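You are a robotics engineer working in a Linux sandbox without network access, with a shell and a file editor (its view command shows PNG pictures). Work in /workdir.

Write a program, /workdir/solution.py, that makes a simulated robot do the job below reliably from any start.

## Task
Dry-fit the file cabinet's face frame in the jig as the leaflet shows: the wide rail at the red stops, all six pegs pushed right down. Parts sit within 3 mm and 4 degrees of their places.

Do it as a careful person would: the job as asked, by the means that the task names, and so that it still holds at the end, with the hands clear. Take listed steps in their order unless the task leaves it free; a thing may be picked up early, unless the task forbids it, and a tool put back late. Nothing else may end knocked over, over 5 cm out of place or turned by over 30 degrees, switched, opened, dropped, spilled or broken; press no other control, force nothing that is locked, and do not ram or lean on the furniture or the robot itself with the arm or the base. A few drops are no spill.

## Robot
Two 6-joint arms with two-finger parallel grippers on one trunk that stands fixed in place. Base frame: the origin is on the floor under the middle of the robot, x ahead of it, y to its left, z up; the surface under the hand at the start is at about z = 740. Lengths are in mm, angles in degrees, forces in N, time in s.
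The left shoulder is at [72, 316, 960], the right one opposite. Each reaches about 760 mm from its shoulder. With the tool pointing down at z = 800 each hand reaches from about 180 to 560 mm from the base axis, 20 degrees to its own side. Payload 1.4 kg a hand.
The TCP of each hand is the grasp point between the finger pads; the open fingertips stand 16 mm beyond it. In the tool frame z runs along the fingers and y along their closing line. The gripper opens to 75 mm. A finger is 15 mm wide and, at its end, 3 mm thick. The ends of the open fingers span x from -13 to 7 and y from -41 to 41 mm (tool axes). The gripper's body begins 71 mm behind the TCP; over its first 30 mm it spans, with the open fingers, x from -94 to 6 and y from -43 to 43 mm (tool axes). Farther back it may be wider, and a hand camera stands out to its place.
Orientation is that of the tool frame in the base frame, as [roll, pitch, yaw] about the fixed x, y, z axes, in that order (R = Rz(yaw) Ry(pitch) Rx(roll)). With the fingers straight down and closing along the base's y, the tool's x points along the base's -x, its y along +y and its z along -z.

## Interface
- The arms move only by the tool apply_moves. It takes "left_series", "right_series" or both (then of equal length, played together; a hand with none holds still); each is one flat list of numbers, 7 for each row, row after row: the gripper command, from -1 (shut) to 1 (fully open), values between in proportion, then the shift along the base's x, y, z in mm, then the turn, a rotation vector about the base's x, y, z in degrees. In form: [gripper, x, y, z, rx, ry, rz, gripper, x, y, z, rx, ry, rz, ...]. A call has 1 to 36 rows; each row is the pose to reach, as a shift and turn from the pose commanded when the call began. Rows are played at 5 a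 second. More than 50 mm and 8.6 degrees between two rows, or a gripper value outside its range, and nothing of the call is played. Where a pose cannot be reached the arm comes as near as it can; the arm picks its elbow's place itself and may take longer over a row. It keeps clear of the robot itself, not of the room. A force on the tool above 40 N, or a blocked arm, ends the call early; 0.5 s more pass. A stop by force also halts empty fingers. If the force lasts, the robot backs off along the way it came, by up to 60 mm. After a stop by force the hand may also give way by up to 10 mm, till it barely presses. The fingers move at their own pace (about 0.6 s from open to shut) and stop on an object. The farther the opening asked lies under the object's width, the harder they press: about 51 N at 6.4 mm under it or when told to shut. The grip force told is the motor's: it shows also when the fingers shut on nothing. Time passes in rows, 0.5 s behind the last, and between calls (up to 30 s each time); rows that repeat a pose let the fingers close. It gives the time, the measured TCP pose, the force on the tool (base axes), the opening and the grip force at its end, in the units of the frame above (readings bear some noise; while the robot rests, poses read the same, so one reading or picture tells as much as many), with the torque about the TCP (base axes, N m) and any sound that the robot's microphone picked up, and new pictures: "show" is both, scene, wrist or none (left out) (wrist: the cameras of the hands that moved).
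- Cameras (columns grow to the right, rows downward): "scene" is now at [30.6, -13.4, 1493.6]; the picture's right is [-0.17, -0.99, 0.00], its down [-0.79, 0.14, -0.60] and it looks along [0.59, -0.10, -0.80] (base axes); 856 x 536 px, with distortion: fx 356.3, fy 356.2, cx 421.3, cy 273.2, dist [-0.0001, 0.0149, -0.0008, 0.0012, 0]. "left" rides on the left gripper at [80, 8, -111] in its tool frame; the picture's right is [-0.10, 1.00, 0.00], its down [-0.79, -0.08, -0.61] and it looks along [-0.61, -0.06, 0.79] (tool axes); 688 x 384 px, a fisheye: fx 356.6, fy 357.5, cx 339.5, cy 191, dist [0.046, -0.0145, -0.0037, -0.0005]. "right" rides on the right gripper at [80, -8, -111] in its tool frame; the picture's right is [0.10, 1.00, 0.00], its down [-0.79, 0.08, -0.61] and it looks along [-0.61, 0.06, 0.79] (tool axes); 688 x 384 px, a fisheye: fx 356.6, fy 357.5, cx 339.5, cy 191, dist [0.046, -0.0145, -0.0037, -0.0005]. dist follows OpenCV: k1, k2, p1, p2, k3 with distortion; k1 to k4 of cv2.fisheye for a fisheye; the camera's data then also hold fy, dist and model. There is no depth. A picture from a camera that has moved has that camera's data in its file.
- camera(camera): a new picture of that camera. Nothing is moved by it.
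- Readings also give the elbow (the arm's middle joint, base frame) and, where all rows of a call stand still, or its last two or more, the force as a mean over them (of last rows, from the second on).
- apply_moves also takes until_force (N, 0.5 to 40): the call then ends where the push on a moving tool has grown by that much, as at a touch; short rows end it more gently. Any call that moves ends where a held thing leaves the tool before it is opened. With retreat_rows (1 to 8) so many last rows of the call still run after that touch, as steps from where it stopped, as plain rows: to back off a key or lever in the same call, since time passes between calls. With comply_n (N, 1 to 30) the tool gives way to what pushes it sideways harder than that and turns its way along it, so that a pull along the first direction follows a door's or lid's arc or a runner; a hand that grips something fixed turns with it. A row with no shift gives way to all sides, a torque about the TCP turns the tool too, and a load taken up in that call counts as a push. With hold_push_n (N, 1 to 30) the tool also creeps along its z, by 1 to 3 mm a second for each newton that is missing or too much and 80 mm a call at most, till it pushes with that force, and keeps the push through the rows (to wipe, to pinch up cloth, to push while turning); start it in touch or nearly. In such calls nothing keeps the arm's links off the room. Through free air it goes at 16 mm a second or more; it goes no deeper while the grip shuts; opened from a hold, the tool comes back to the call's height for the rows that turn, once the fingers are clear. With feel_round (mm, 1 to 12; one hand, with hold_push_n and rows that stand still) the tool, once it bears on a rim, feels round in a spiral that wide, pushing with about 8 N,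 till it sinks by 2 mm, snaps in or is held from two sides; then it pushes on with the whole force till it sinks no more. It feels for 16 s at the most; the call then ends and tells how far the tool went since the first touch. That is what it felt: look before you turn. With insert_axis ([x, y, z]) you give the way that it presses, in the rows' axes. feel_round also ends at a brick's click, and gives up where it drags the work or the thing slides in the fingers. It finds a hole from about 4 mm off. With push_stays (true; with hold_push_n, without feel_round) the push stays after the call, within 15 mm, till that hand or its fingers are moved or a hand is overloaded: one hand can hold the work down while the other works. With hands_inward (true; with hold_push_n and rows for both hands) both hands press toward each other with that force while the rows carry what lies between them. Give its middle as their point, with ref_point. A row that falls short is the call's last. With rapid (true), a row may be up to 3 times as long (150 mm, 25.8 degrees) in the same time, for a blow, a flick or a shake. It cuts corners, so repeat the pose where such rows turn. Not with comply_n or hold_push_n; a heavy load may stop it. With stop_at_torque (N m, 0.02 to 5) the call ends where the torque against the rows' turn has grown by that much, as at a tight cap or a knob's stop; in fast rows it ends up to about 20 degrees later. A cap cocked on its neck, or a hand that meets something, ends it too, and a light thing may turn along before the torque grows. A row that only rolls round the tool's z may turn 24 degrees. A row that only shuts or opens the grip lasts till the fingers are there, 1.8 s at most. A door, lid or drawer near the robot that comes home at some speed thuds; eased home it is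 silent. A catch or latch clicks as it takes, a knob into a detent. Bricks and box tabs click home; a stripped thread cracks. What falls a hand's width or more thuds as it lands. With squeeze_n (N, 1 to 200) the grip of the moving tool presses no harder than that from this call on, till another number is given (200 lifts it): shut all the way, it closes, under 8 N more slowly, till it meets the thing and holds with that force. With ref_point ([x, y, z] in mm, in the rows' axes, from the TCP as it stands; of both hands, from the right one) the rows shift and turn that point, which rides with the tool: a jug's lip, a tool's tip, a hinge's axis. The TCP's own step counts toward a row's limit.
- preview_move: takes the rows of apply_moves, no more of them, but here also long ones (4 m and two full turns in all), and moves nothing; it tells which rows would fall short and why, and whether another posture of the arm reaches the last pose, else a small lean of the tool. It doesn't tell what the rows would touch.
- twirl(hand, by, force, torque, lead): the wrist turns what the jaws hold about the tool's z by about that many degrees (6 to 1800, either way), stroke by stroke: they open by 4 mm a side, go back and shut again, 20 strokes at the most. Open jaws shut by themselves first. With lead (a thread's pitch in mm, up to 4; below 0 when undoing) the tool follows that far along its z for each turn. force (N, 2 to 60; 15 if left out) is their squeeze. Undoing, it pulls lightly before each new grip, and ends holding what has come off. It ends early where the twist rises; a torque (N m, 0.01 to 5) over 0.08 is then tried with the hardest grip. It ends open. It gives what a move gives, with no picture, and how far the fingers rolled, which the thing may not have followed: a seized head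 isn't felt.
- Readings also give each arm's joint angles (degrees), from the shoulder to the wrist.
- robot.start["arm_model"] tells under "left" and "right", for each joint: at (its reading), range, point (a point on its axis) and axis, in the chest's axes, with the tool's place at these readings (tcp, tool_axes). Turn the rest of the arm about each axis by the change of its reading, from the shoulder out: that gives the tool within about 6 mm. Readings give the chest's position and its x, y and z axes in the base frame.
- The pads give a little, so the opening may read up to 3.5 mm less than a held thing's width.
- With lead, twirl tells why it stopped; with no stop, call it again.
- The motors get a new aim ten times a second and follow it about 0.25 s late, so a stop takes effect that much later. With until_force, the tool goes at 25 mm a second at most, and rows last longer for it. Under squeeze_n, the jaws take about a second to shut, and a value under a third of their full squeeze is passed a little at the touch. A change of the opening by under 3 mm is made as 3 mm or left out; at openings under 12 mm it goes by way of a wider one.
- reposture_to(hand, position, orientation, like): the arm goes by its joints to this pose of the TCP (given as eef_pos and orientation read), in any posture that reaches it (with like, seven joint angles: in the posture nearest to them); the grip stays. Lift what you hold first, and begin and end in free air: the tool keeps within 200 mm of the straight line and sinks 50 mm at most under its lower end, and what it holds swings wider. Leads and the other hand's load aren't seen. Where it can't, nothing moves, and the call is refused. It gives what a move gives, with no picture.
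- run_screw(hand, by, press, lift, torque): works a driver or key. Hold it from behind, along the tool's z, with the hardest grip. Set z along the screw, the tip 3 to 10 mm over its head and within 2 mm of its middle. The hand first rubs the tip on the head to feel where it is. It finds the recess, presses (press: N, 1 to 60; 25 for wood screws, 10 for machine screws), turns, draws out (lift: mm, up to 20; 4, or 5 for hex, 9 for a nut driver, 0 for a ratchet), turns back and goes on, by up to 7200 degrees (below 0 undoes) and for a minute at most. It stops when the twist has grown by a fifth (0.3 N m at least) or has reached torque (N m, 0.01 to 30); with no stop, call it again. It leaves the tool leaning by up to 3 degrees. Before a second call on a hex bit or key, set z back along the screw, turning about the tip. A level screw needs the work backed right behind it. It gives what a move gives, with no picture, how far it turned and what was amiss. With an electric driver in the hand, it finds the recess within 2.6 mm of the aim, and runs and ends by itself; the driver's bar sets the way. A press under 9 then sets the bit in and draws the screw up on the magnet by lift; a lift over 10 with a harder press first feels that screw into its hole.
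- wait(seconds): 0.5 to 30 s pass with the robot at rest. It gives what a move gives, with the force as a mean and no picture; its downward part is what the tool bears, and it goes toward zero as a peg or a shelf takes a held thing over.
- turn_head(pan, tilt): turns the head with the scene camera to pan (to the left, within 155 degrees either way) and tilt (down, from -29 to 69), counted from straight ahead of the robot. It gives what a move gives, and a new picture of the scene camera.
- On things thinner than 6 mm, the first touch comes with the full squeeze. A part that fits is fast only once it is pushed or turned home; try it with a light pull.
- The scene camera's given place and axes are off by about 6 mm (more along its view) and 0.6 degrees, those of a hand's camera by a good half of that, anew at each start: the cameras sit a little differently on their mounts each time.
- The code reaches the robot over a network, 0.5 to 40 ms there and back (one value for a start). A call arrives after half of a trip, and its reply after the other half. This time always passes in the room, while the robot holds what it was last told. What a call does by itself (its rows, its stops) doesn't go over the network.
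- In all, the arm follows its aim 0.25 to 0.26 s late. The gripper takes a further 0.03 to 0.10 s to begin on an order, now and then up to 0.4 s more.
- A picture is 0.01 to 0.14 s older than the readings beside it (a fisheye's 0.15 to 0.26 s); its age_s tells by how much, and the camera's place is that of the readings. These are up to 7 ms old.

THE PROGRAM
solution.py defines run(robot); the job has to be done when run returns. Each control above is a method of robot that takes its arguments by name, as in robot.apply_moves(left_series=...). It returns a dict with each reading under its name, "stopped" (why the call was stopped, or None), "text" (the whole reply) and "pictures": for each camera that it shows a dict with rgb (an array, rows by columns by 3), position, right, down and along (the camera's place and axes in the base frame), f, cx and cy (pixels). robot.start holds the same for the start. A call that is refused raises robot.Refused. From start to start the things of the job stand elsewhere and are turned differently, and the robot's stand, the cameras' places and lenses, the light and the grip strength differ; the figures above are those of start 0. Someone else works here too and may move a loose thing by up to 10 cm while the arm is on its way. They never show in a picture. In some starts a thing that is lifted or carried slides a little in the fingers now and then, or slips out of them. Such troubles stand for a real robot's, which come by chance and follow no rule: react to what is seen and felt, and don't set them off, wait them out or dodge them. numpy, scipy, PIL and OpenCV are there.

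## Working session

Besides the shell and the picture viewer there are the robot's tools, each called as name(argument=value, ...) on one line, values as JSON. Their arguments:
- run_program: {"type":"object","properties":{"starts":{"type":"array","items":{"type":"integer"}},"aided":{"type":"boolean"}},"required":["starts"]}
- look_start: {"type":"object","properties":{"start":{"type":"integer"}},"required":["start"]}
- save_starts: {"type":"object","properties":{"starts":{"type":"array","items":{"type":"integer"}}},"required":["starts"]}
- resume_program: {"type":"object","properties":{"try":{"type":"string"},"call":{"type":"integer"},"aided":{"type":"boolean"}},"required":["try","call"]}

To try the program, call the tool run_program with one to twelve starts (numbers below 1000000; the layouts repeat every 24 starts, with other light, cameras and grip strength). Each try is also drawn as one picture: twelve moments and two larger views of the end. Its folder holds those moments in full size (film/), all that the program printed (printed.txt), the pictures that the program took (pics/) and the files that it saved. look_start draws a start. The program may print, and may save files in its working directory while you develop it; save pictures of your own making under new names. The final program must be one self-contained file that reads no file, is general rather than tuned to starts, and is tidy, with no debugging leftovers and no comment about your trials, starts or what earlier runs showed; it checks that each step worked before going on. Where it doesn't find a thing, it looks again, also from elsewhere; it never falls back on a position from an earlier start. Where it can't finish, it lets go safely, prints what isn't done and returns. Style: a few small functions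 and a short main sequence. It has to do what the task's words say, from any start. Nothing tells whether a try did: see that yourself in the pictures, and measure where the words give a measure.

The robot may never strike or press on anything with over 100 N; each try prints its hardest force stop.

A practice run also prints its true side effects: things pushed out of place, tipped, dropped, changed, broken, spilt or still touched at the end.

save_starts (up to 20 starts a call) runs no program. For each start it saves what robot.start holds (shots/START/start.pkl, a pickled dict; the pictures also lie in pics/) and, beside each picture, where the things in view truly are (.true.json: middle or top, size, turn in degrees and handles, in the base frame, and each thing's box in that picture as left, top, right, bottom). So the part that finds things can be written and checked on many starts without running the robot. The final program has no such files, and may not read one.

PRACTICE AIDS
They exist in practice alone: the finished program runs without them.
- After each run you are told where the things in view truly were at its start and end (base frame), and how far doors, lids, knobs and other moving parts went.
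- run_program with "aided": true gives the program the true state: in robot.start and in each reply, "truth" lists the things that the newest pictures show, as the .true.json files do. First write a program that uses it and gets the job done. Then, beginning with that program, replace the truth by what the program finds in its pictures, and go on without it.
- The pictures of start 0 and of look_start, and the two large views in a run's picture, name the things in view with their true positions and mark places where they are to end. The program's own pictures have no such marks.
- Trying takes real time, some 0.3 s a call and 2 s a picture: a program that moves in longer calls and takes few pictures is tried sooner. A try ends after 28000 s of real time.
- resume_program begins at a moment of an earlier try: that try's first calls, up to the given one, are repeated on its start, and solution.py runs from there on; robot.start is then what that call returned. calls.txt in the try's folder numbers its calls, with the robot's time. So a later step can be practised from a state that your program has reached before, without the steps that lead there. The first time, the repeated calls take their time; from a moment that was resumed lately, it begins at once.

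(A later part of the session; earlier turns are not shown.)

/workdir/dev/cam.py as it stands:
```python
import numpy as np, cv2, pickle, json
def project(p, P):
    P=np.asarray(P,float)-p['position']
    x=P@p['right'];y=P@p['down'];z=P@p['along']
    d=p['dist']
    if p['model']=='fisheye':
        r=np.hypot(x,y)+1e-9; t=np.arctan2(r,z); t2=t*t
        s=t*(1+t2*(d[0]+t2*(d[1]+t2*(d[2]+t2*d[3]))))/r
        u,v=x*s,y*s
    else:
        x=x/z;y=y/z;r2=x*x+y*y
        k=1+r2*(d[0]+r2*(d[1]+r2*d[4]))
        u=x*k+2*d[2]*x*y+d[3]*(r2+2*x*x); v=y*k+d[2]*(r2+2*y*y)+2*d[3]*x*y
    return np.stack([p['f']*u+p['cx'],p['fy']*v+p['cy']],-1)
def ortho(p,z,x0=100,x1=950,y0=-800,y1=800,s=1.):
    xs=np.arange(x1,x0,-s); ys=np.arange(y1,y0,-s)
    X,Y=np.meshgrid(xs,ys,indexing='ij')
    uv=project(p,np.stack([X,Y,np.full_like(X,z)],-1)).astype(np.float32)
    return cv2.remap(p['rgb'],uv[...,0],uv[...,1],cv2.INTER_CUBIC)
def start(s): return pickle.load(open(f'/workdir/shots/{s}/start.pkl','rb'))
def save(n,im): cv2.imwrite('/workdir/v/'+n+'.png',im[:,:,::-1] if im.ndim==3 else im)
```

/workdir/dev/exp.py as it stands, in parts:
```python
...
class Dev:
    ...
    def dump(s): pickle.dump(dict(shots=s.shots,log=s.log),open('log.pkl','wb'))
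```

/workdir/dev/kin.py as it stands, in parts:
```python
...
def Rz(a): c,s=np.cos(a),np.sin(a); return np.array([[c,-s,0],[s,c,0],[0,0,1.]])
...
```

View /workdir/v/s.png

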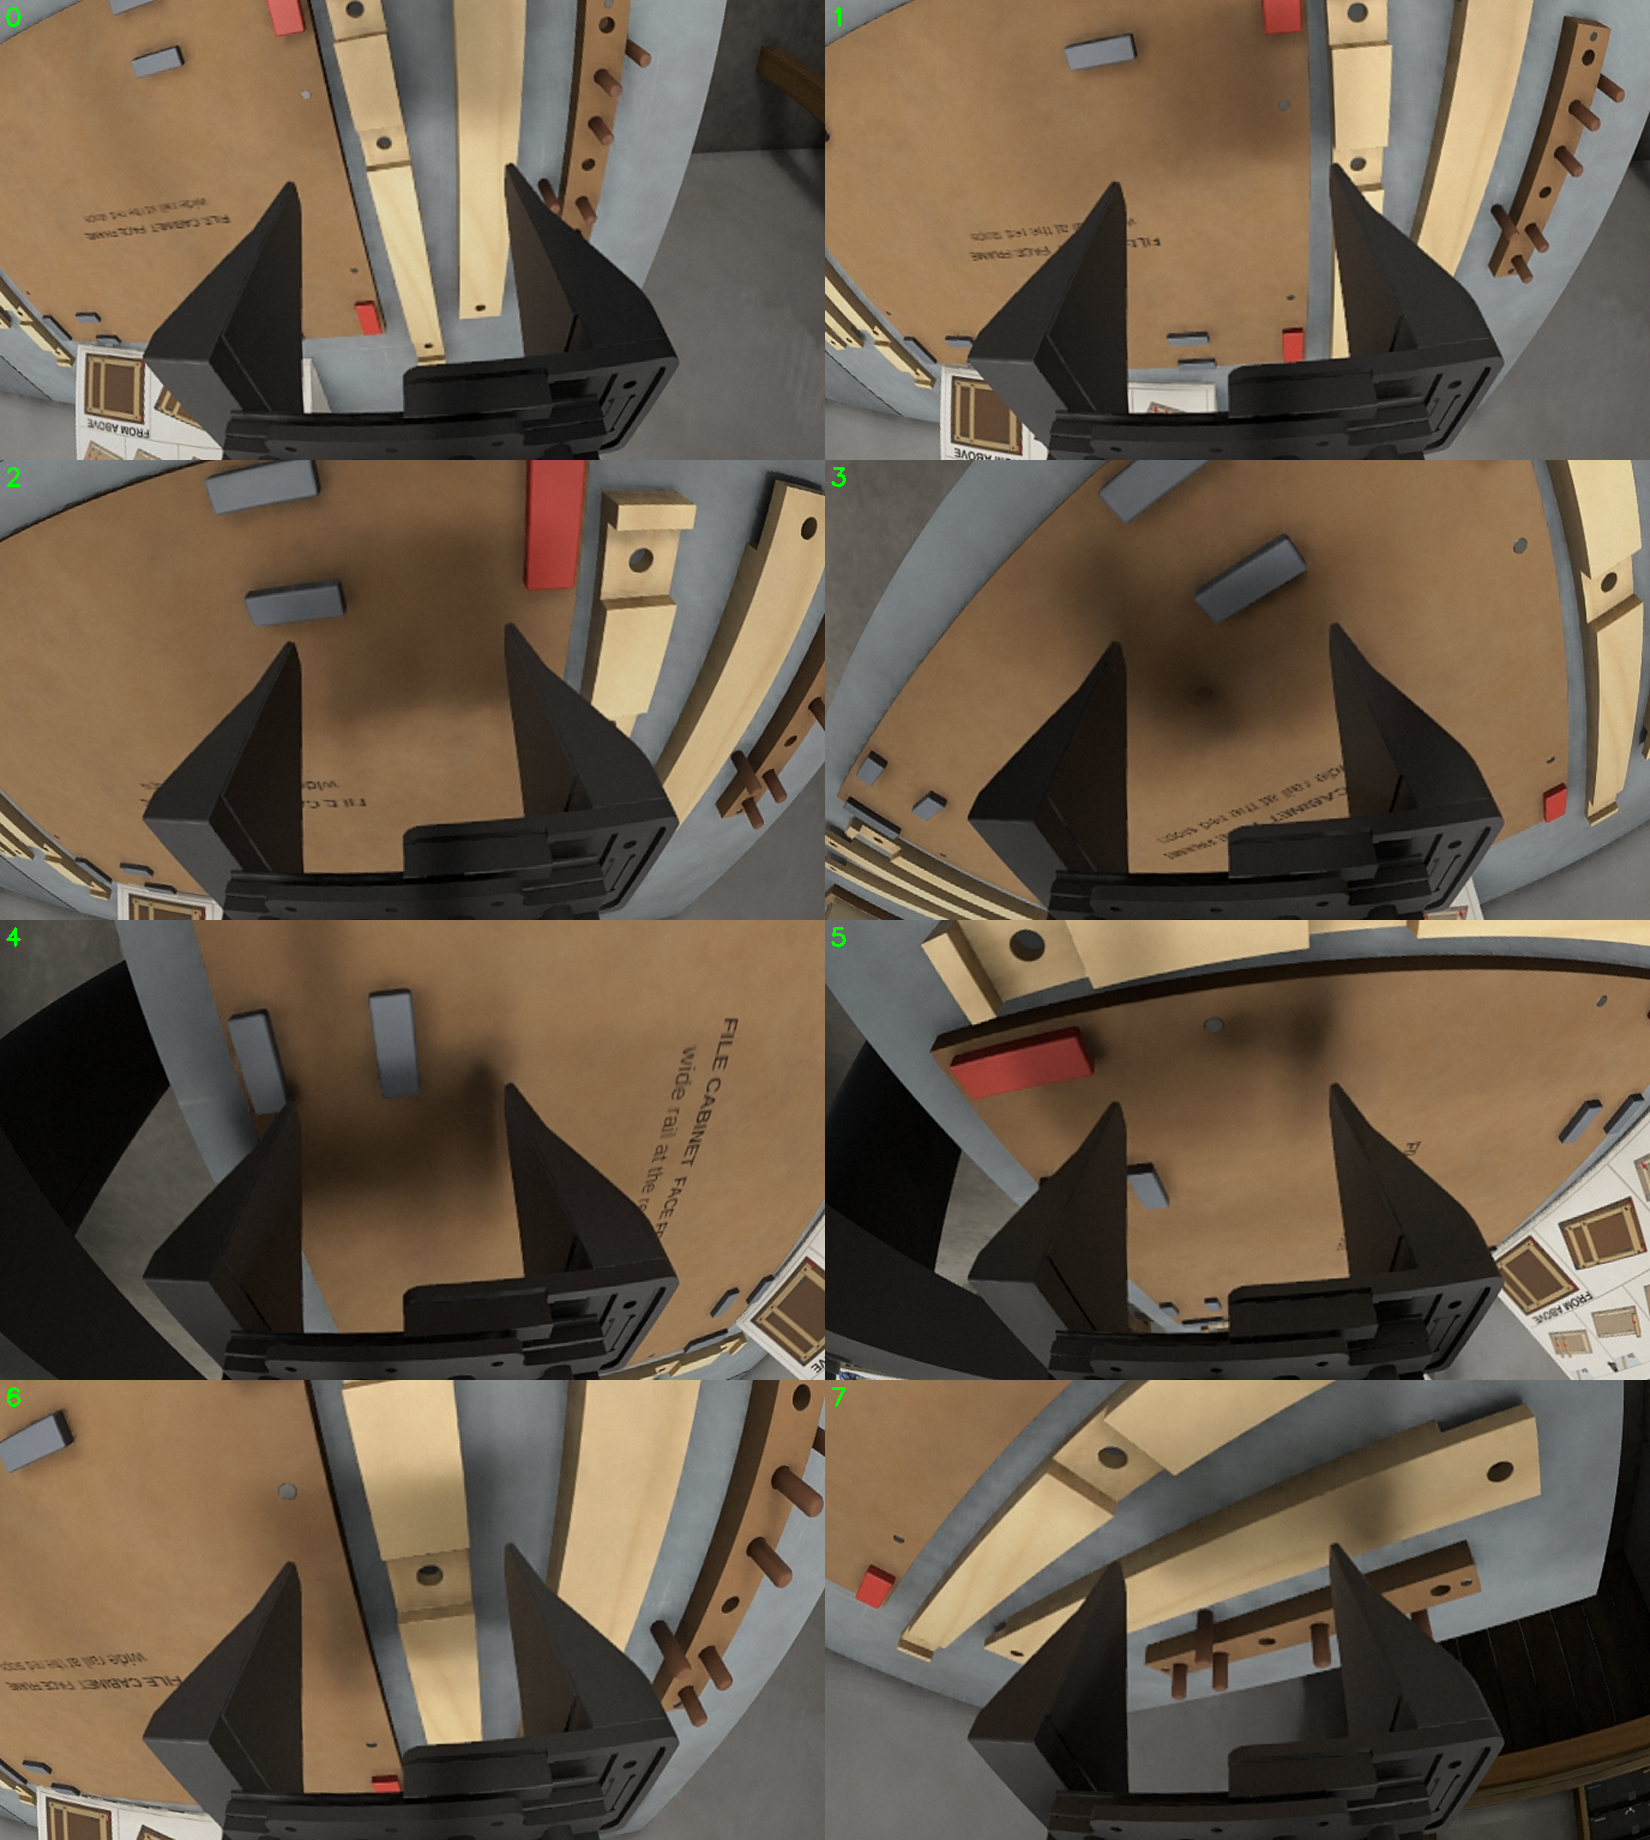

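View /workdir/v/s2.png

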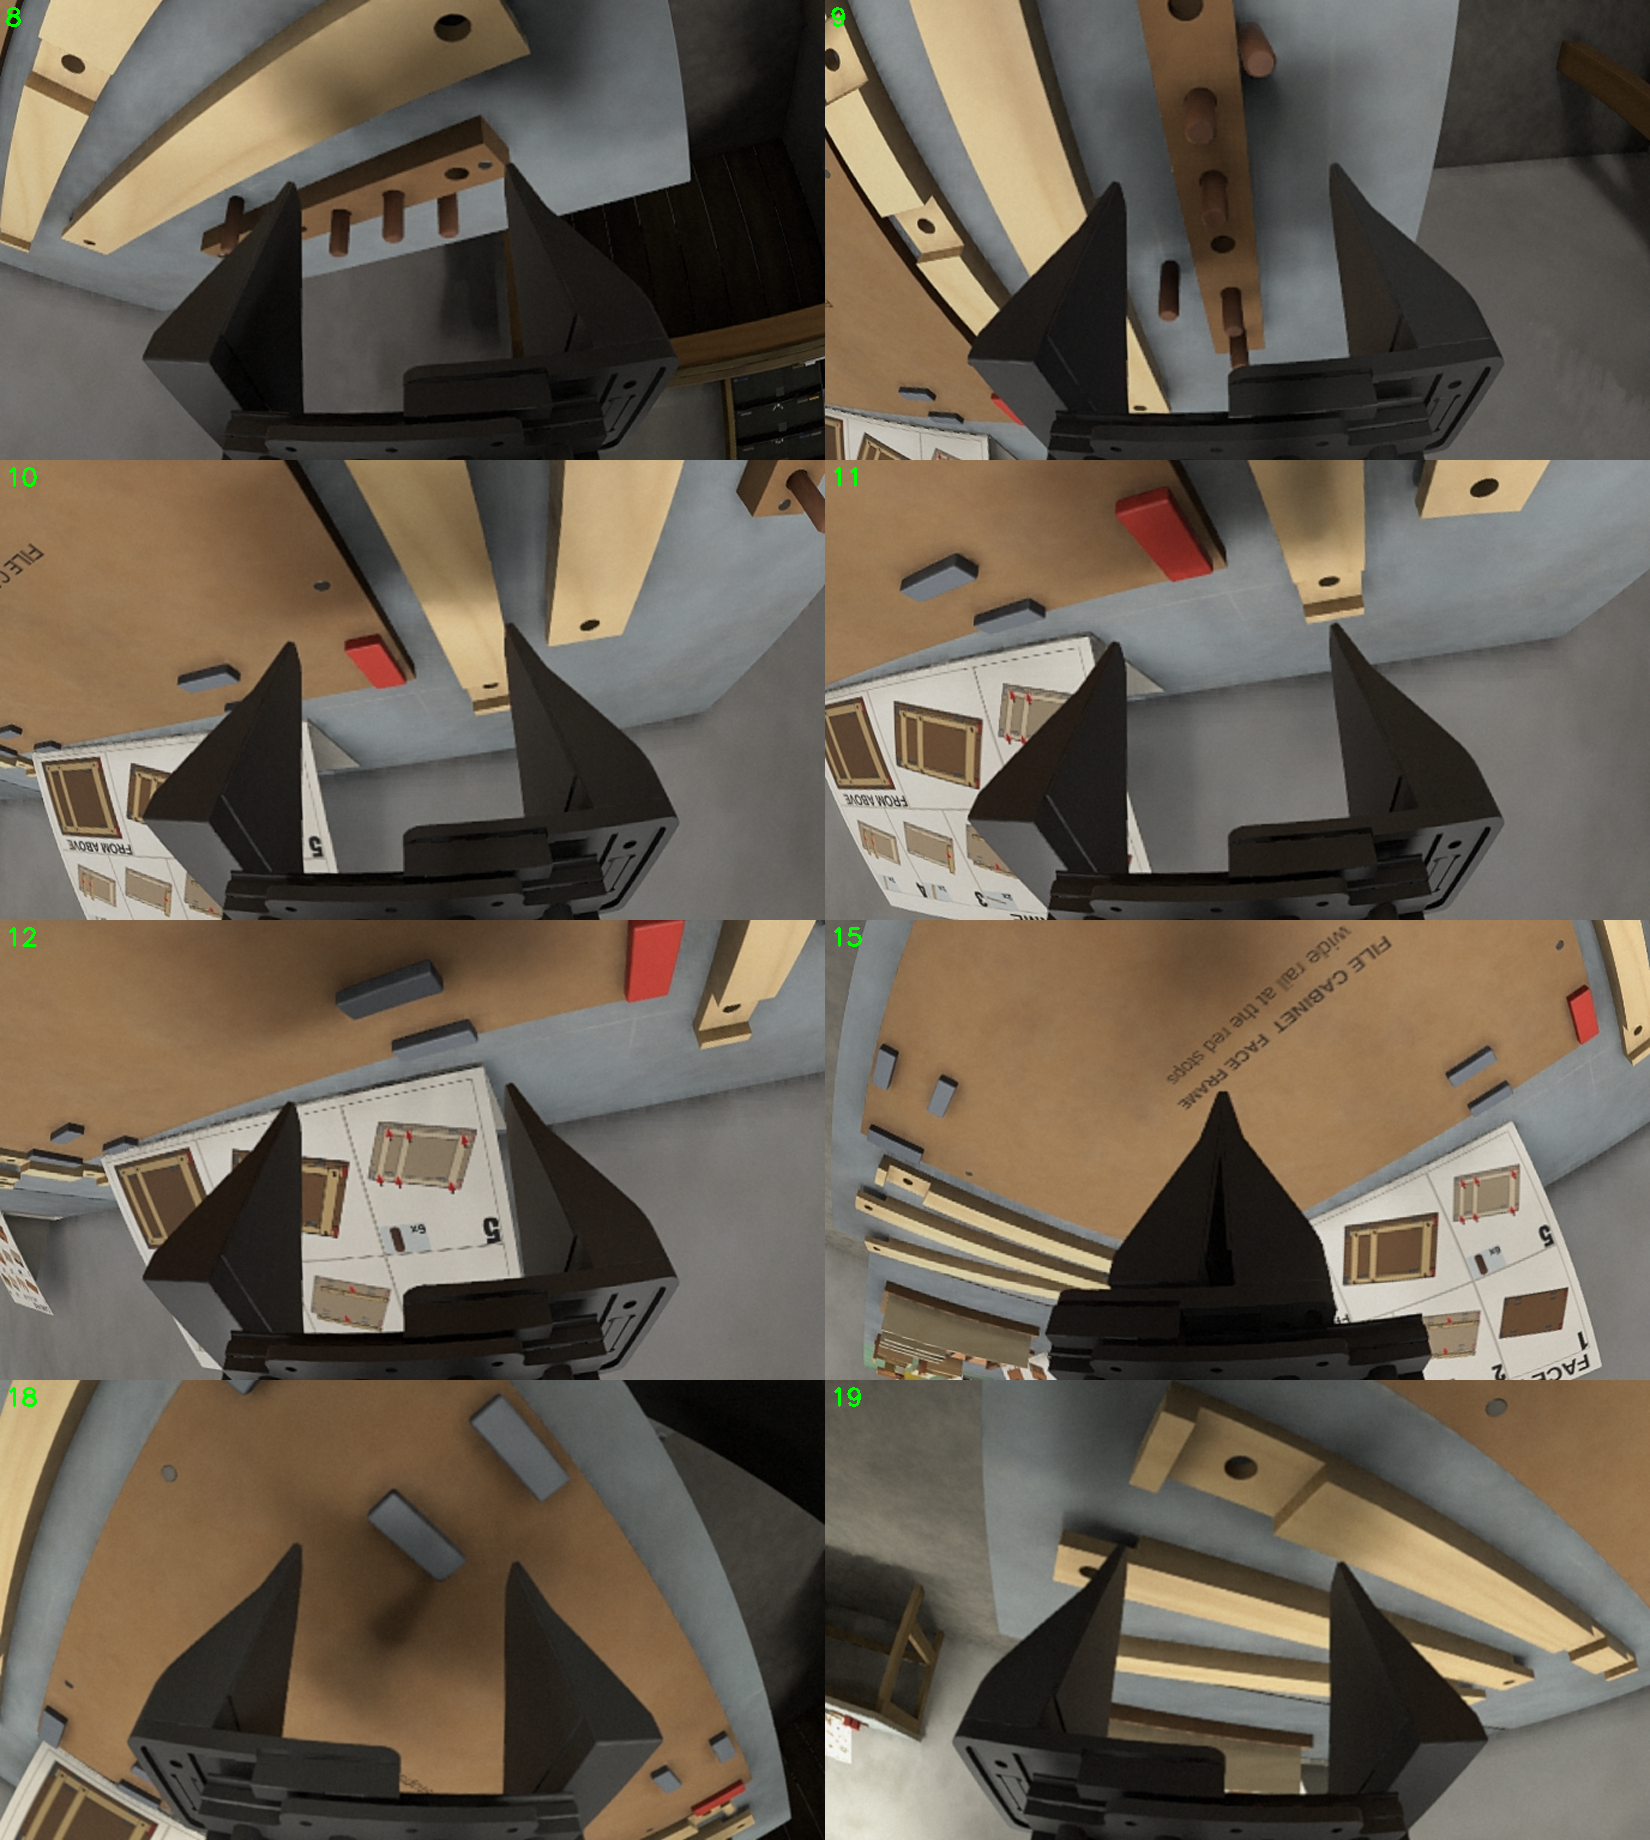

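```bash
cd /workdir/dev; cat > geo.py <<'E'
import numpy as np,cv2,pickle
from cam import *
from kin import *
from scipy.ndimage import map_coordinates,gaussian_filter1d
G0=dict(bt=9.,bx=220.,by=270.,sh=8.,so0=201.,so1=216.,si0=146.,si1=161.,sy0=130.,sy1=170.,e0=246.,e1=266.,ex0=151.,ex1=211.,
  n0=-233.,n1=-183.,n2=85.,n3=123.,n4=195.,n5=233.,h0=-208.,h1=104.,h2=214.,hr=6.5,nd=9.5,rh=181.,rs=162.,rd=9.5,rhr=6.5,sw=19.,rw=19.,ww=25.,sl=245.,rl=200.,scx=100.,scy=254.)
def seg(a,b,n):
    a=np.array(a,float);b=np.array(b,float);t=(np.arange(n)+.5)/n
    if n>1: t=.08+.84*t
    return np.c_[a+t[:,None]*(b-a),np.tile((b-a)/np.linalg.norm(b-a),(n,1))]
def boxedges(b,nx,ny,nz=0):
    x0,x1,y0,y1,z0,z1=b;E=[]
    for z in (z0,z1):
        E+=[seg((x0,y,z),(x1,y,z),nx) for y in (y0,y1)]+[seg((x,y0,z),(x,y1,z),ny) for x in (x0,x1)]
    return E
def circ(x,y,z,r,n=12):
    a=np.arange(n)*2*np.pi/n
    return np.c_[x+r*np.cos(a),y+r*np.sin(a),np.full(n,z),-np.sin(a),np.cos(a),0*a]
def jig(g):
    t=g['bt'];B=[(-g['bx'],g['bx'],-g['by'],g['by'],0,t)];E=boxedges(B[0],40,50)
    for sx in (1,-1):
        for sy in (1,-1):
            for a,b,c,d,nx,ny in (('so0','so1','sy0','sy1',3,8),('si0','si1','sy0','sy1',3,8),('ex0','ex1','e0','e1',10,4)):
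                bx=(*sorted((sx*g[a],sx*g[b])),*sorted((sy*g[c],sy*g[d])),t,t+g['sh']);B.append(bx);E+=boxedges(bx,nx,ny)
            E.append(circ(sx*g['scx'],sy*g['scy'],t,3.5,8))
    return np.array(B),np.vstack(E)
def stile(g):
    w=g['sw'];L=g['sl'];d=19-g['nd'];xs=[-L]+[g['n%d'%i] for i in range(6)]+[L]
    B=[(-L,L,-w,w,0,d)];E=[seg((-L,y,0),(L,y,0),60) for y in (-w,w)]+[seg((x,-w,0),(x,w,0),6) for x in (-L,L)]
    for i,n in enumerate((2,8,36,6,10,6,2)):
        z=d if i%2 else 19
        if i%2==0:B.append((xs[i],xs[i+1],-w,w,0,19))
        E+=[seg((xs[i],y,z),(xs[i+1],y,z),n) for y in (-w,w)]+[seg((x,-w,z),(x,w,z),6) for x in xs[i:i+2]]
    E+=[circ(g['h%d'%i],0,d,g['hr']) for i in range(3)]
    return np.array(B),np.vstack(E)
def rail(g,wide):
    w=g['ww'] if wide else g['rw'];L=g['rl'];s=g['rs'];d=g['rd']
    B=[(-L,L,-w,w,d,19),(-s,s,-w,w,0,19)];E=[]
    for y in (-w,w):
        E+=[seg((-L,y,19),(L,y,19),50),seg((-s,y,0),(s,y,0),40)]
        for k in (-1,1): E+=[seg((k*s,y,d),(k*L,y,d),6),seg((k*s,y,0),(k*s,y,d),3),seg((k*L,y,19),(k*L,y,d),2)]
    for k in (-1,1): E+=[seg((k*L,-w,z),(k*L,w,z),6) for z in (d,19)]+[circ(k*g['rh'],0,19,g['rhr'])]
    return np.array(B),np.vstack(E)
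def shapes(g): return [jig(g),stile(g),stile(g),rail(g,1),rail(g,0),rail(g,0)]
def place(sh,poses):
    P=[];T=[]
    for (B,E),(x,y,a) in zip(sh,poses):
        R=Rz(np.radians(a));P.append(E[:,:3]@R.T+[x,y,740]);T.append(E[:,3:]@R.T)
    return np.vstack(P),np.vstack(T)
def visible(sh,poses,P,c):
    ok=np.ones(len(P),bool)
    for (B,E),(x,y,a) in zip(sh,poses):
        R=Rz(np.radians(a));o=(c-[x,y,740])@R;d=(P-c)@R
        lo=B[:,0::2]+.15;hi=B[:,1::2]-.15
        t0=(lo[:,None]-o)/d;t1=(hi[:,None]-o)/d
        n=np.minimum(t0,t1).max(2);f=np.maximum(t0,t1).min(2)
        ok&=~((n<f)&(n<1)&(f>0)).any(0)
    return ok
def moved(p,x):
    Q=Rot.from_rotvec(x[3:],degrees=True).as_matrix()
    return {**p,'position':p['position']+x[:3],'right':Q@p['right'],'down':Q@p['down'],'along':Q@p['along']}
def draw(p,uv,sc=2,col=(0,255,0),im=None):
    if im is None: im=cv2.resize(p['rgb'],None,fx=sc,fy=sc,interpolation=cv2.INTER_CUBIC)
    for u in uv:
        if np.abs(u).max()<3000: cv2.circle(im,tuple(np.int32(((u+.5)*sc-.5)*16)),16,col,-1,cv2.LINE_AA,4)
    return im
POS0=[(480,-85,0),(537,233,-177),(533,-415,-2),(478,313,-1),(465,-501,0),(482,-604,12)]
E
python3 -c "
from geo import *
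S=pickle.load(open('../runs/005_start0/log.pkl','rb'))['shots']
sh=shapes(G0);P,T=place(sh,POS0)
ims=[]
for i in (1,2,11,18):
    p=S[i]['pic'];ok=visible(sh,POS0,P,p['position'])
    ims.append(draw(p,project(p,P[ok]),1))
save('s',np.vstack([np.hstack(ims[:2]),np.hstack(ims[2:])]))
"
```

```text
(no output)
```

View /workdir/v/s.png

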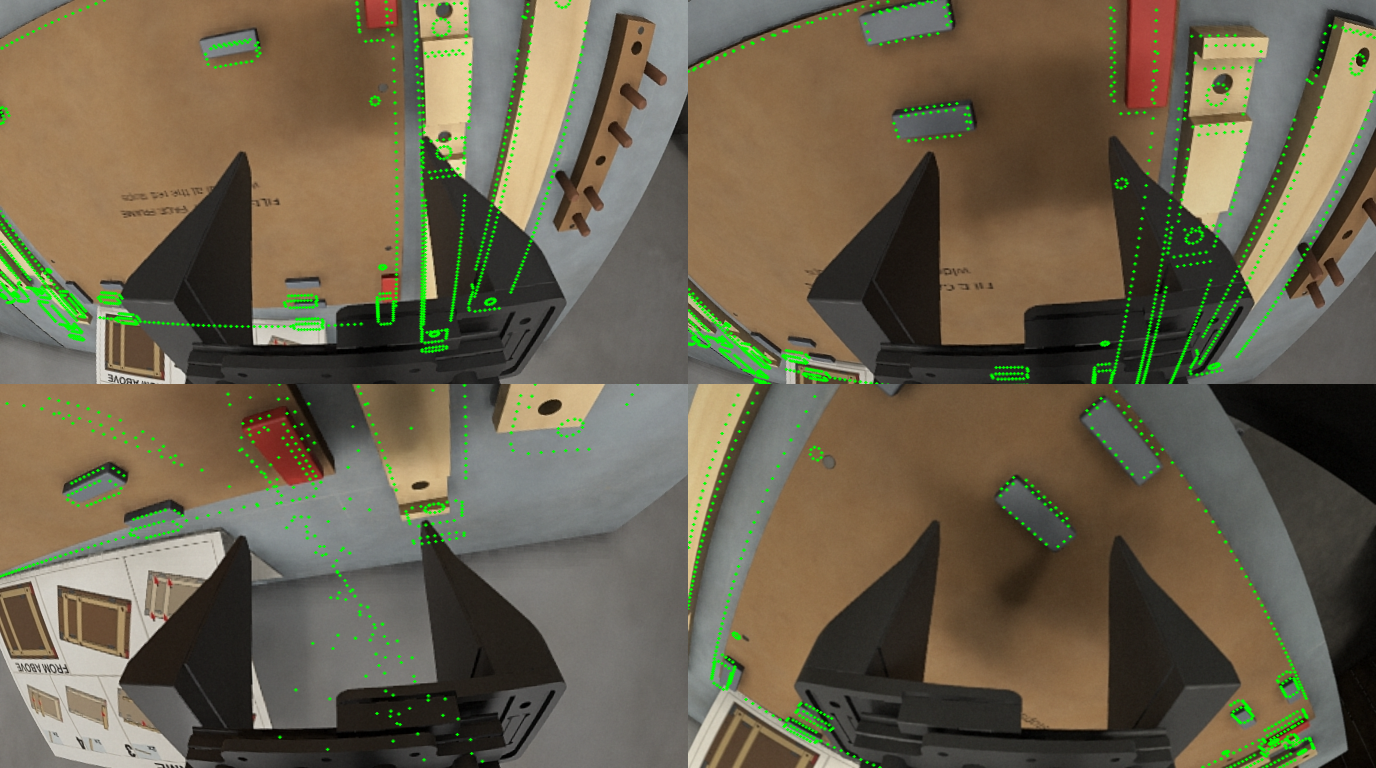

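```bash
cd /workdir/dev; cat > ba.py <<'E'
from geo import *
import sys
from scipy.optimize import least_squares
np.set_printoptions(precision=2,suppress=True,linewidth=170)
S=pickle.load(open('../runs/005_start0/log.pkl','rb'))['shots']
masks={}
for h in ('left','right'):
    A=np.array([s['pic']['rgb'] for i,s in enumerate(S) if s['cam']==h and i!=15]).max(3)
    m=(np.sort(A,0)[-2 if h=='left' else -1]<(100 if h=='left' else 92)).astype(np.uint8); m[:130]=0
    masks[h]=cv2.dilate(cv2.morphologyEx(m,cv2.MORPH_CLOSE,np.ones((9,9))),np.ones((9,9)))
def feat(p): return np.sqrt(p['rgb'].astype(np.float32)+8)
def profile(p,F,mask,P,T,K):
    uv=project(p,P);t=project(p,P+T*.1)-uv;t/=np.linalg.norm(t,axis=1)[:,None];n=np.c_[-t[:,1],t[:,0]]
    s=np.arange(-K,K+.1,.5);c=0
    for o in (-1.5,0,1.5):
        q=(uv[:,None]+n[:,None]*s[:,None]+t[:,None]*o).astype(np.float32)
        c=c+cv2.remap(F,q[...,0],q[...,1],cv2.INTER_CUBIC,borderMode=cv2.BORDER_REPLICATE)/3
    e=np.linalg.norm(gaussian_filter1d(c,1.3,1,order=1),axis=2)*2
    if mask is not None: e*=1-cv2.remap(mask,q[...,0],q[...,1],cv2.INTER_NEAREST)
    return uv,n,s,e
def sel(p,mask,sh,pos,P):
    uv=project(p,P);H,W=p['rgb'].shape[:2];d=P-p['position']
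    ok=(d@p['along']>.3*np.linalg.norm(d,axis=1))&(uv>3).all(1)&(uv<[W-4,H-4]).all(1)
    if mask is not None: ok[ok]=mask[uv[ok,1].astype(int),uv[ok,0].astype(int)]==0
    ok[ok]=visible(sh,pos,P[ok],p['position']);return ok
def jac(p,P,n):
    u=project(p,P);return np.stack([((project(moved(p,np.eye(6)[k]*.01),P)-u)*n).sum(1)*100 for k in range(6)],1)
def coarse(p,mask,sh,pos,sig):
    P,T=place(sh,pos);F=feat(p);rng=np.random.default_rng(0)
    for it in range(3):
        ok=sel(p,mask,sh,pos,P);uv,n,s,e=profile(p,F,mask,P[ok],T[ok],60);J=jac(p,P[ok],n)
        w=np.minimum(1,(250/np.linalg.norm(P[ok]-p['position'],axis=1))**2)
        e=np.tanh(np.maximum(e-.1,0)/.4);mu=np.zeros(6);C=np.diag((sig/(1+it))**2)
        for bl in (5,4,3,3,2,2,1.5,1,1):
            E=gaussian_filter1d(e,bl*2,1)-gaussian_filter1d(e,bl*6,1)
            X=rng.multivariate_normal(mu,C,1500);I=np.clip((X@J.T+60)*2+.5,0,240).astype(int)
            sc=E[np.arange(len(E)),I]@w;b=X[np.argsort(-sc)[:30]];mu=b.mean(0);C=np.cov(b.T)*1.2+.05*C
        p=moved(p,mu)
    return p
def peaks(s,e):
    E=e*np.exp(-(s/s[-1])**2*.7);k=np.clip(E[:,1:-1].argmax(1)+1,1,len(s)-2);i=np.arange(len(e))
    a,b,c=e[i,k-1],e[i,k],e[i,k+1];ok=(b>.15)&(b>=a)&(b>=c)
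    return s[k]+.25*(a-c)/np.minimum(a-2*b+c,-1e-6),ok
if __name__=='__main__':
    g=dict(G0);pos=np.array(POS0,float);sh=shapes(g)
    idx=[i for i in range(len(S)) if i not in (15,21,14)]
    cams={i:coarse(S[i]['pic'],masks.get(S[i]['cam']),sh,pos,np.array([6,6,6,2,2,2.])) for i in idx}
    pickle.dump(cams,open('cams0.pkl','wb'))
    P,T=place(sh,pos);ims=[]
    for i in idx: p=cams[i];ims.append(draw(p,project(p,P[sel(p,masks[S[i]['cam']],sh,pos,P)]),1))
    ims+=[ims[0]*0]*2
    save('s',cv2.resize(np.vstack([np.hstack(ims[k:k+3]) for k in range(0,21,3)]),None,fx=.7,fy=.7,interpolation=cv2.INTER_AREA))
E
time python3 ba.py
```

```text
real	0m9.384s
user	0m17.597s
sys	0m0.288s
```

View /workdir/v/s.png

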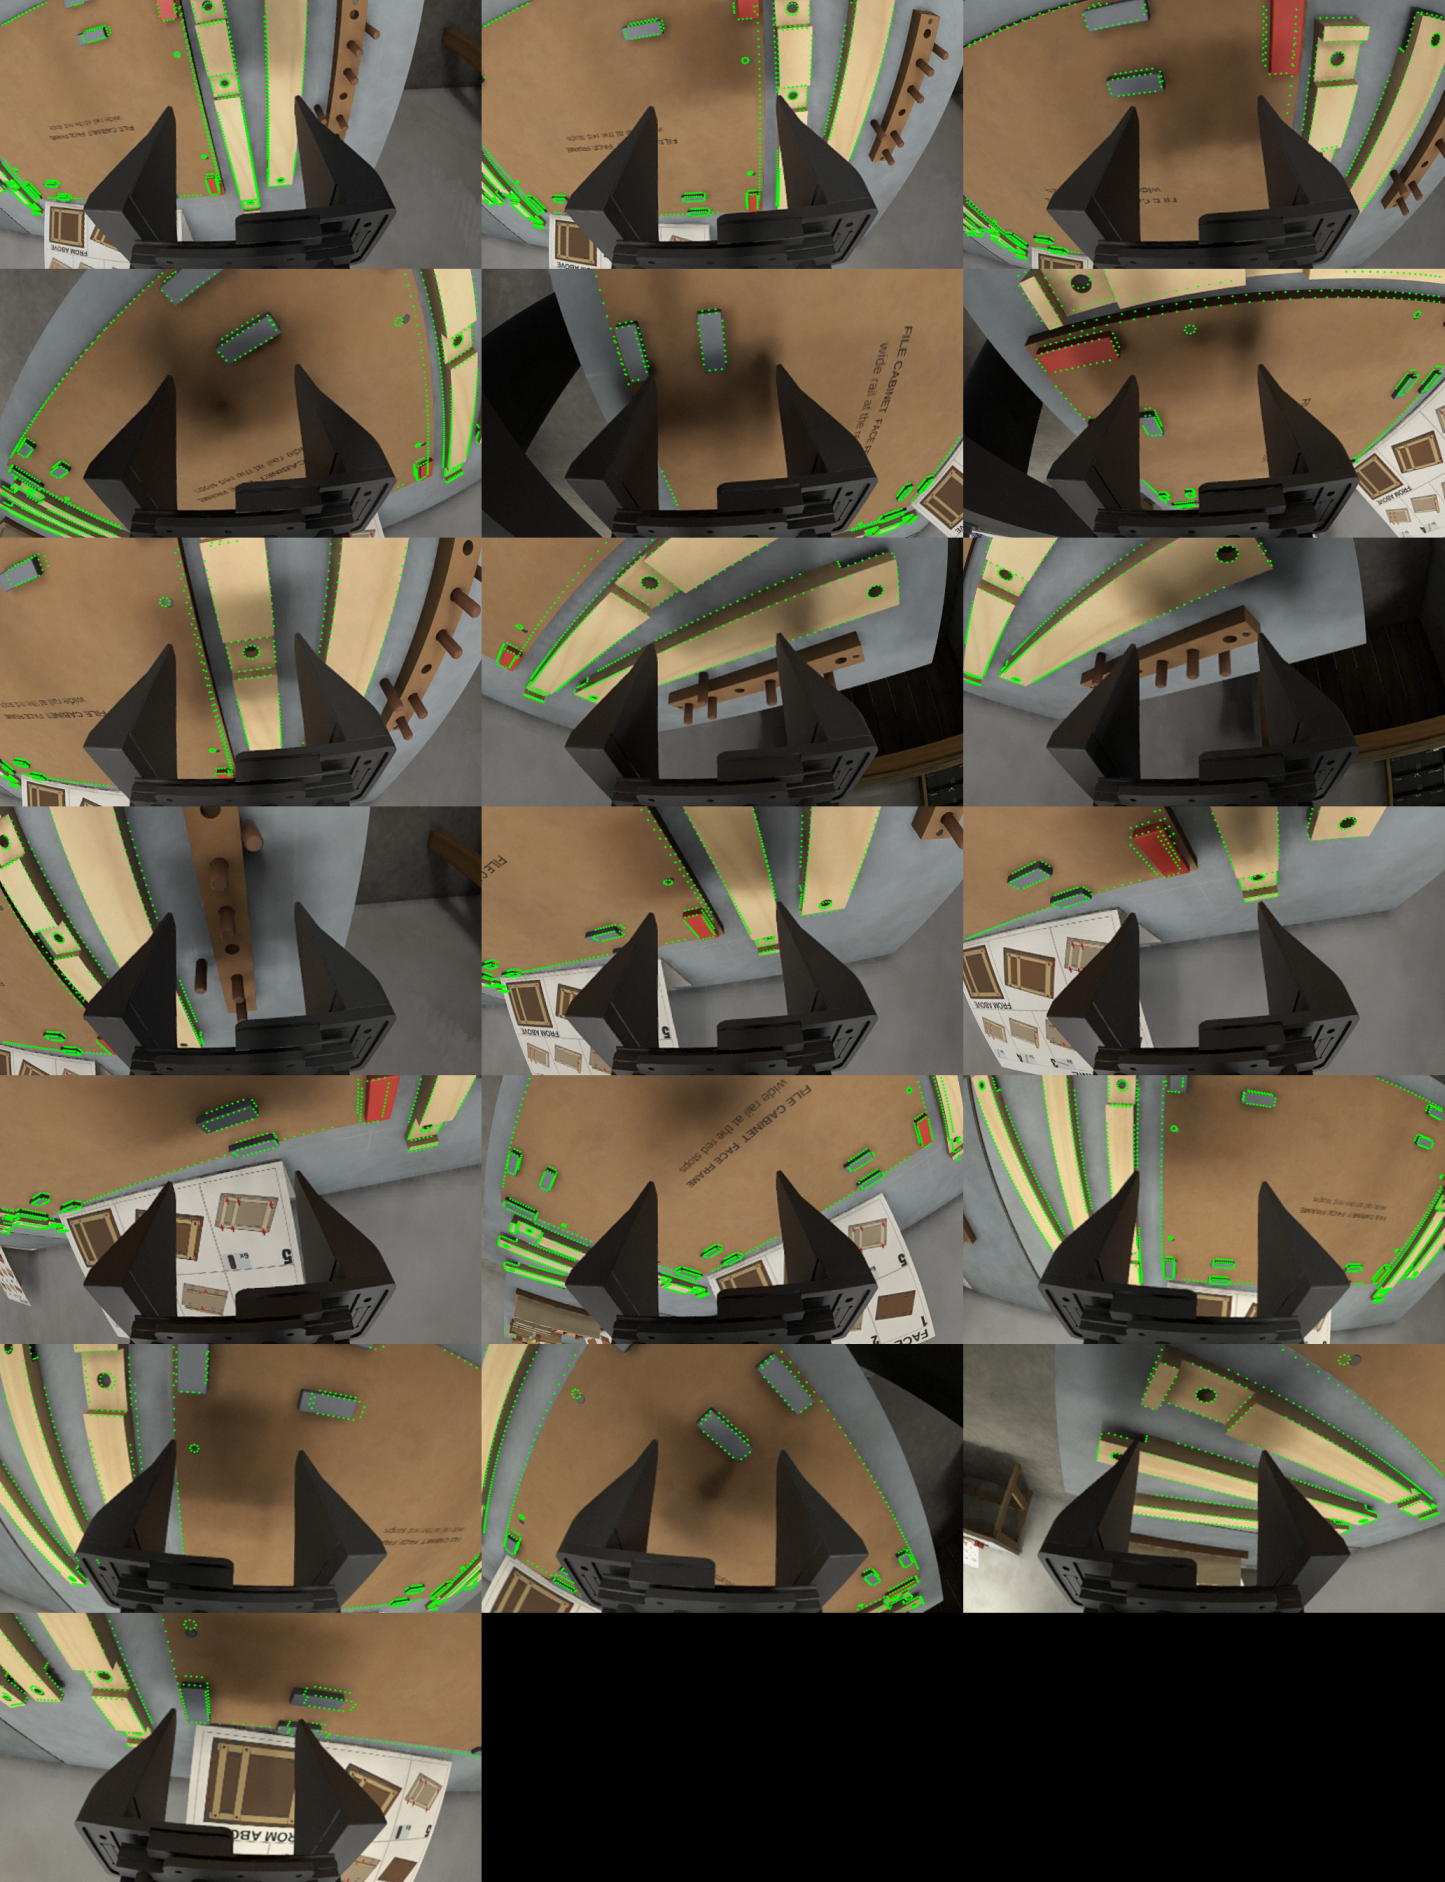

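```bash
cd /workdir/dev; cat > ba2.py <<'E'
from ba import *
def adjust(S,idx,cams,g,pos,keys,Ks,masks,fixed=None):
    pos=pos.copy();g=dict(g);Fs={i:feat(S[i]['pic']) for i in idx};pos0=pos.copy();g0=dict(g)
    for K in Ks:
        sh=shapes(g);P,T=place(sh,pos);dP=[]
        for k in keys: dP.append((place(shapes({**g,k:g[k]+.01}),pos)[0]-P)*100)
        for k in range(18): q=pos.copy();q.flat[k]+=.01;dP.append((place(sh,q)[0]-P)*100)
        dP=np.array(dP);ng=len(dP);N=ng+6*len(idx);A=[];b=[];W=[]
        for j,i in enumerate(idx):
            p=cams[i];m=masks.get(S[i]['cam']);ok=sel(p,m,sh,pos,P)
            uv,n,s,e=profile(p,Fs[i],m,P[ok],T[ok],K);d,good=peaks(s,e);J=jac(p,P[ok],n)
            a=np.zeros((len(d),N));a[:,:ng]=np.einsum('knd,nd->nk',dP[:,ok],-J[:,:3]);a[:,ng+6*j:ng+6*j+6]=J
            w=np.minimum(1,(250/np.linalg.norm(P[ok]-p['position'],axis=1))**2)
            A.append(a[good]);b.append(d[good]);W.append(w[good])
        A=np.vstack(A);b=np.concatenate(b);W=np.concatenate(W);x=np.zeros(N)
        pr=np.r_[np.full(len(keys),.05),np.full(3,.01),np.tile([1,1,1],5),np.full(6*len(idx),.01)]
        cur=np.r_[[g[k]-g0[k] for k in keys],(pos-pos0).ravel(),np.zeros(6*len(idx))]
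        for it in range(8):
            r=b-A@x;w=W/(1+(r/(K/6))**2)**1.5;H=(A.T*w)@A+np.diag(pr);x=np.linalg.solve(H,A.T@(w*b)-pr*cur)
        for k,v in zip(keys,x):g[k]+=v
        pos+=x[len(keys):ng].reshape(6,3)
        for j,i in enumerate(idx): cams[i]=moved(cams[i],x[ng+6*j:ng+6*j+6])
        print(K,len(b),np.median(abs(r)))
    return g,pos,cams,dict(zip(keys,np.sqrt(np.diag(np.linalg.inv(H)))))
if __name__=='__main__':
    g=dict(G0);pos=np.array(POS0,float);pos[0]=[480,-90,0]
    idx=[i for i in range(len(S)) if i not in (15,21,14)];keys=[k for k in g if k not in('sl','rl','sw')]
    for rep in range(2):
        cams={i:coarse(S[i]['pic'],masks.get(S[i]['cam']),shapes(g),pos,np.array([6,6,6,2,2,2.])) for i in idx}
        g,pos,cams,sd=adjust(S,idx,cams,g,pos,keys,[12,10,8,6,5,4,3,3],masks)
        print({k:round(float(v),1) for k,v in g.items()});print(pos)
    pickle.dump((g,pos,cams),open('ba.pkl','wb'))
    for i in idx:
        p,c=S[i]['pic'],cams[i];h=S[i]['cam'];ax=lambda p:np.c_[p['right'],p['down'],p['along']]
        Q=ax(c)@np.linalg.inv(ax(p));tcp=np.array(S[i]['read'][h+'_eef_pos']);q=np.array(S[i]['read'][h+'_joint angles'])
        w=Rot.from_matrix(Q).as_rotvec(degrees=True);dt=c['position']+Q@(tcp-p['position'])-tcp;A=Rz(-SIDE[h]*np.radians(q[0]))
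        Rt=Rot.from_euler('xyz',S[i]['read'][h+'_orientation'],degrees=True).as_matrix()
        print(i,h,'dtcp(arm)',dt@A,'rot(arm)',w@A,'rot(tool)',w@Rt,q[[0,1,3,4,5,6]])
    sh=shapes(g);P,T=place(sh,pos);ims=[]
    for i in (2,4,5,11,17,19): p=cams[i];ims.append(draw(p,project(p,P[sel(p,masks[S[i]['cam']],sh,pos,P)]),1.25)[:320])
    save('s',np.vstack([np.hstack(ims[k:k+2]) for k in range(0,6,2)]))
E
time python3 ba2.py
```

```text
12 9899 0.5445988656525453
10 10024 0.42058262806951846
8 9983 0.32905713523788416
6 9794 0.27498286055949417
5 9685 0.25877774521371
4 9444 0.23072391216363303
3 9107 0.19842395547385114
3 9121 0.1959566858926867
{'bt': 12.6, 'bx': 221.2, 'by': 277.3, 'sh': 6.9, 'so0': 200.8, 'so1': 215.6, 'si0': 146.0, 'si1': 160.9, 'sy0': 129.0, 'sy1': 171.9, 'e0': 251.4, 'e1': 272.6, 'ex0': 151.5, 'ex1': 210.8, 'n0': -233.6, 'n1': -182.4, 'n2': 81.2, 'n3': 120.6, 'n4': 194.6, 'n5': 233.8, 'h0': -207.9, 'h1': 100.8, 'h2': 214.2, 'hr': 6.2, 'nd': 9.5, 'rh': 181.0, 'rs': 161.5, 'rd': 9.9, 'rhr': 6.1, 'sw': 19.0, 'rw': 19.0, 'ww': 25.0, 'sl': 245.0, 'rl': 200.0, 'scx': 100.0, 'scy': 260.9}
[[ 482.01  -85.83   -0.  ]
 [ 537.36  233.03 -177.4 ]
 [ 532.82 -415.26   -1.64]
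 [ 477.66  313.24   -1.48]
 [ 465.15 -500.71    0.28]
 [ 481.99 -604.35   12.15]]
12 10098 0.35937613684053404
10 10058 0.32754683854599453
8 9938 0.2991773009609371
6 9735 0.27700208646692276
5 9635 0.25861169620061364
4 9464 0.2338444699156848
3 9074 0.20253097330710196
3 9144 0.1995465366329
{'bt': 12.6, 'bx': 221.3, 'by': 277.8, 'sh': 6.9, 'so0': 200.9, 'so1': 215.8, 'si0': 146.0, 'si1': 161.0, 'sy0': 129.3, 'sy1': 172.4, 'e0': 251.9, 'e1': 273.1, 'ex0': 151.5, 'ex1': 210.9, 'n0': -233.6, 'n1': -182.4, 'n2': 81.1, 'n3': 120.4, 'n4': 194.6, 'n5': 233.8, 'h0': -207.9, 'h1': 100.7, 'h2': 214.2, 'hr': 6.2, 'nd': 9.5, 'rh': 180.9, 'rs': 161.4, 'rd': 9.9, 'rhr': 6.1, 'sw': 19.0, 'rw': 19.0, 'ww': 25.0, 'sl': 245.0, 'rl': 200.0, 'scx': 100.1, 'scy': 261.5}
[[ 482.04  -86.08   -0.01]
 [ 537.35  233.29 -177.41]
 [ 532.84 -415.56   -1.63]
 [ 477.67  313.57   -1.5 ]
 [ 465.15 -500.9     0.3 ]
 [ 481.98 -604.44   12.17]]
0 left dtcp(arm) [0.44 2.64 4.76] rot(arm) [ 2.21 -4.15 -0.4 ] rot(tool) [-1.61 -4.42  0.43] [ 8.5 13.7 96.4 70.  89.5  8.1]
1 left dtcp(arm) [ 0.48 -2.46  3.11] rot(arm) [ 2.46 -3.99 -0.41] rot(tool) [-0.59 -4.64  0.46] [24.7 22.  96.1 61.9 89.3 24.5]
2 left dtcp(arm) [ 0.79 -2.12  2.9 ] rot(arm) [ 2.49 -4.03 -0.24] rot(tool) [-0.16 -4.73  0.3 ] [ 30.   29.5 107.6  42.6  89.2  29.8]
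3 left dtcp(arm) [ 3.9  -4.26  1.71] rot(arm) [ 2.67 -3.94 -0.28] rot(tool) [-1.9  -4.36  0.34] [40.3 38.8 94.4 46.2 89.6 10.6]
4 left dtcp(arm) [ 7.35 -5.87  3.76] rot(arm) [ 2.57 -3.69 -0.3 ] rot(tool) [-4.4  -0.95  0.28] [ 46.5  36.8  99.1  44.6  90.  -43. ]
5 left dtcp(arm) [ 3.   -0.5   7.26] rot(arm) [ 2.55 -3.94 -0.2 ] rot(tool) [-4.24  1.08  1.71] [ 19.3  25.5 116.4  31.4  71.6 -69.2]
6 left dtcp(arm) [-0.54  0.79  4.15] rot(arm) [ 2.33 -4.25 -0.56] rot(tool) [-1.44 -4.62  0.6 ] [11.8 36.3 99.  44.3 89.8 11.4]
7 left dtcp(arm) [-3.52 -1.55  8.51] rot(arm) [ 2.33 -4.08 -0.29] rot(tool) [ 2.88 -3.66 -0.72] [  9.   23.1 116.9  32.9 108.1  67.5]
8 left dtcp(arm) [-5.09  2.37 10.03] rot(arm) [ 1.84 -4.11 -0.02] rot(tool) [ 2.37 -3.68 -1.07] [ -0.6   7.2 139.7  19.8 111.1  56.8]
9 left dtcp(arm) [0.78 7.49 6.65] rot(arm) [ 2.17 -4.31 -0.56] rot(tool) [-3.21 -3.6   0.55] [-15.3  35.6  96.1  47.7  90.4 -15.1]
10 left dtcp(arm) [-3.73  0.04 10.  ] rot(arm) [ 2.1  -3.9   0.39] rot(tool) [-2.12 -3.86  0.58] [ 9.1 45.8 80.1 29.2 89.2 -0.8]
11 left dtcp(arm) [-6.13  1.05 11.76] rot(arm) [ 1.94 -3.92  0.91] rot(tool) [-2.14 -3.9   0.4 ] [ 9.6 61.1 54.8 28.8 89.6 -0.4]
12 left dtcp(arm) [-4.5  -3.   11.46] rot(arm) [ 2.12 -4.02  0.77] rot(tool) [-2.08 -4.08  0.54] [22.  62.5 52.1 29.8 90.9  1.3]
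13 left dtcp(arm) [ 4.13 -6.34  2.68] rot(arm) [ 2.73 -3.73 -0.13] rot(tool) [-2.68 -3.72  0.58] [40.1 49.3 52.6 68.1 90.5 -0.2]
16 right dtcp(arm) [-0.38 -0.47  3.98] rot(arm) [-1.17  0.03 -0.  ] rot(tool) [1.17 0.04 0.01] [-0.7 13.8 95.4 71.1 89.8 -0.6]
17 right dtcp(arm) [-0.23 -0.78  4.33] rot(arm) [-1.2   0.07 -0.15] rot(tool) [1.2  0.07 0.14] [ -0.2  24.6 114.6  40.7  89.8   0. ]
18 right dtcp(arm) [ 0.18 -2.15  4.58] rot(arm) [-1.35  0.19 -0.2 ] rot(tool) [1.16 0.72 0.21] [ 16.2  23.6 120.6  36.4  89.8 -23.5]
19 right dtcp(arm) [-2.45  4.21  3.56] rot(arm) [-0.8  -0.   -0.18] rot(tool) [ 0.54 -0.61 -0.04] [-19.4  11.9 136.8  15.2 108.9  47.5]
20 right dtcp(arm) [-3.77 -0.36  1.9 ] rot(arm) [-0.79  0.37 -0.76] rot(tool) [1.07 0.36 0.25] [-0.1 49.5 74.9 25.  90.2  0.2]
real	0m20.412s
user	0m36.995s
sys	0m0.308s
```

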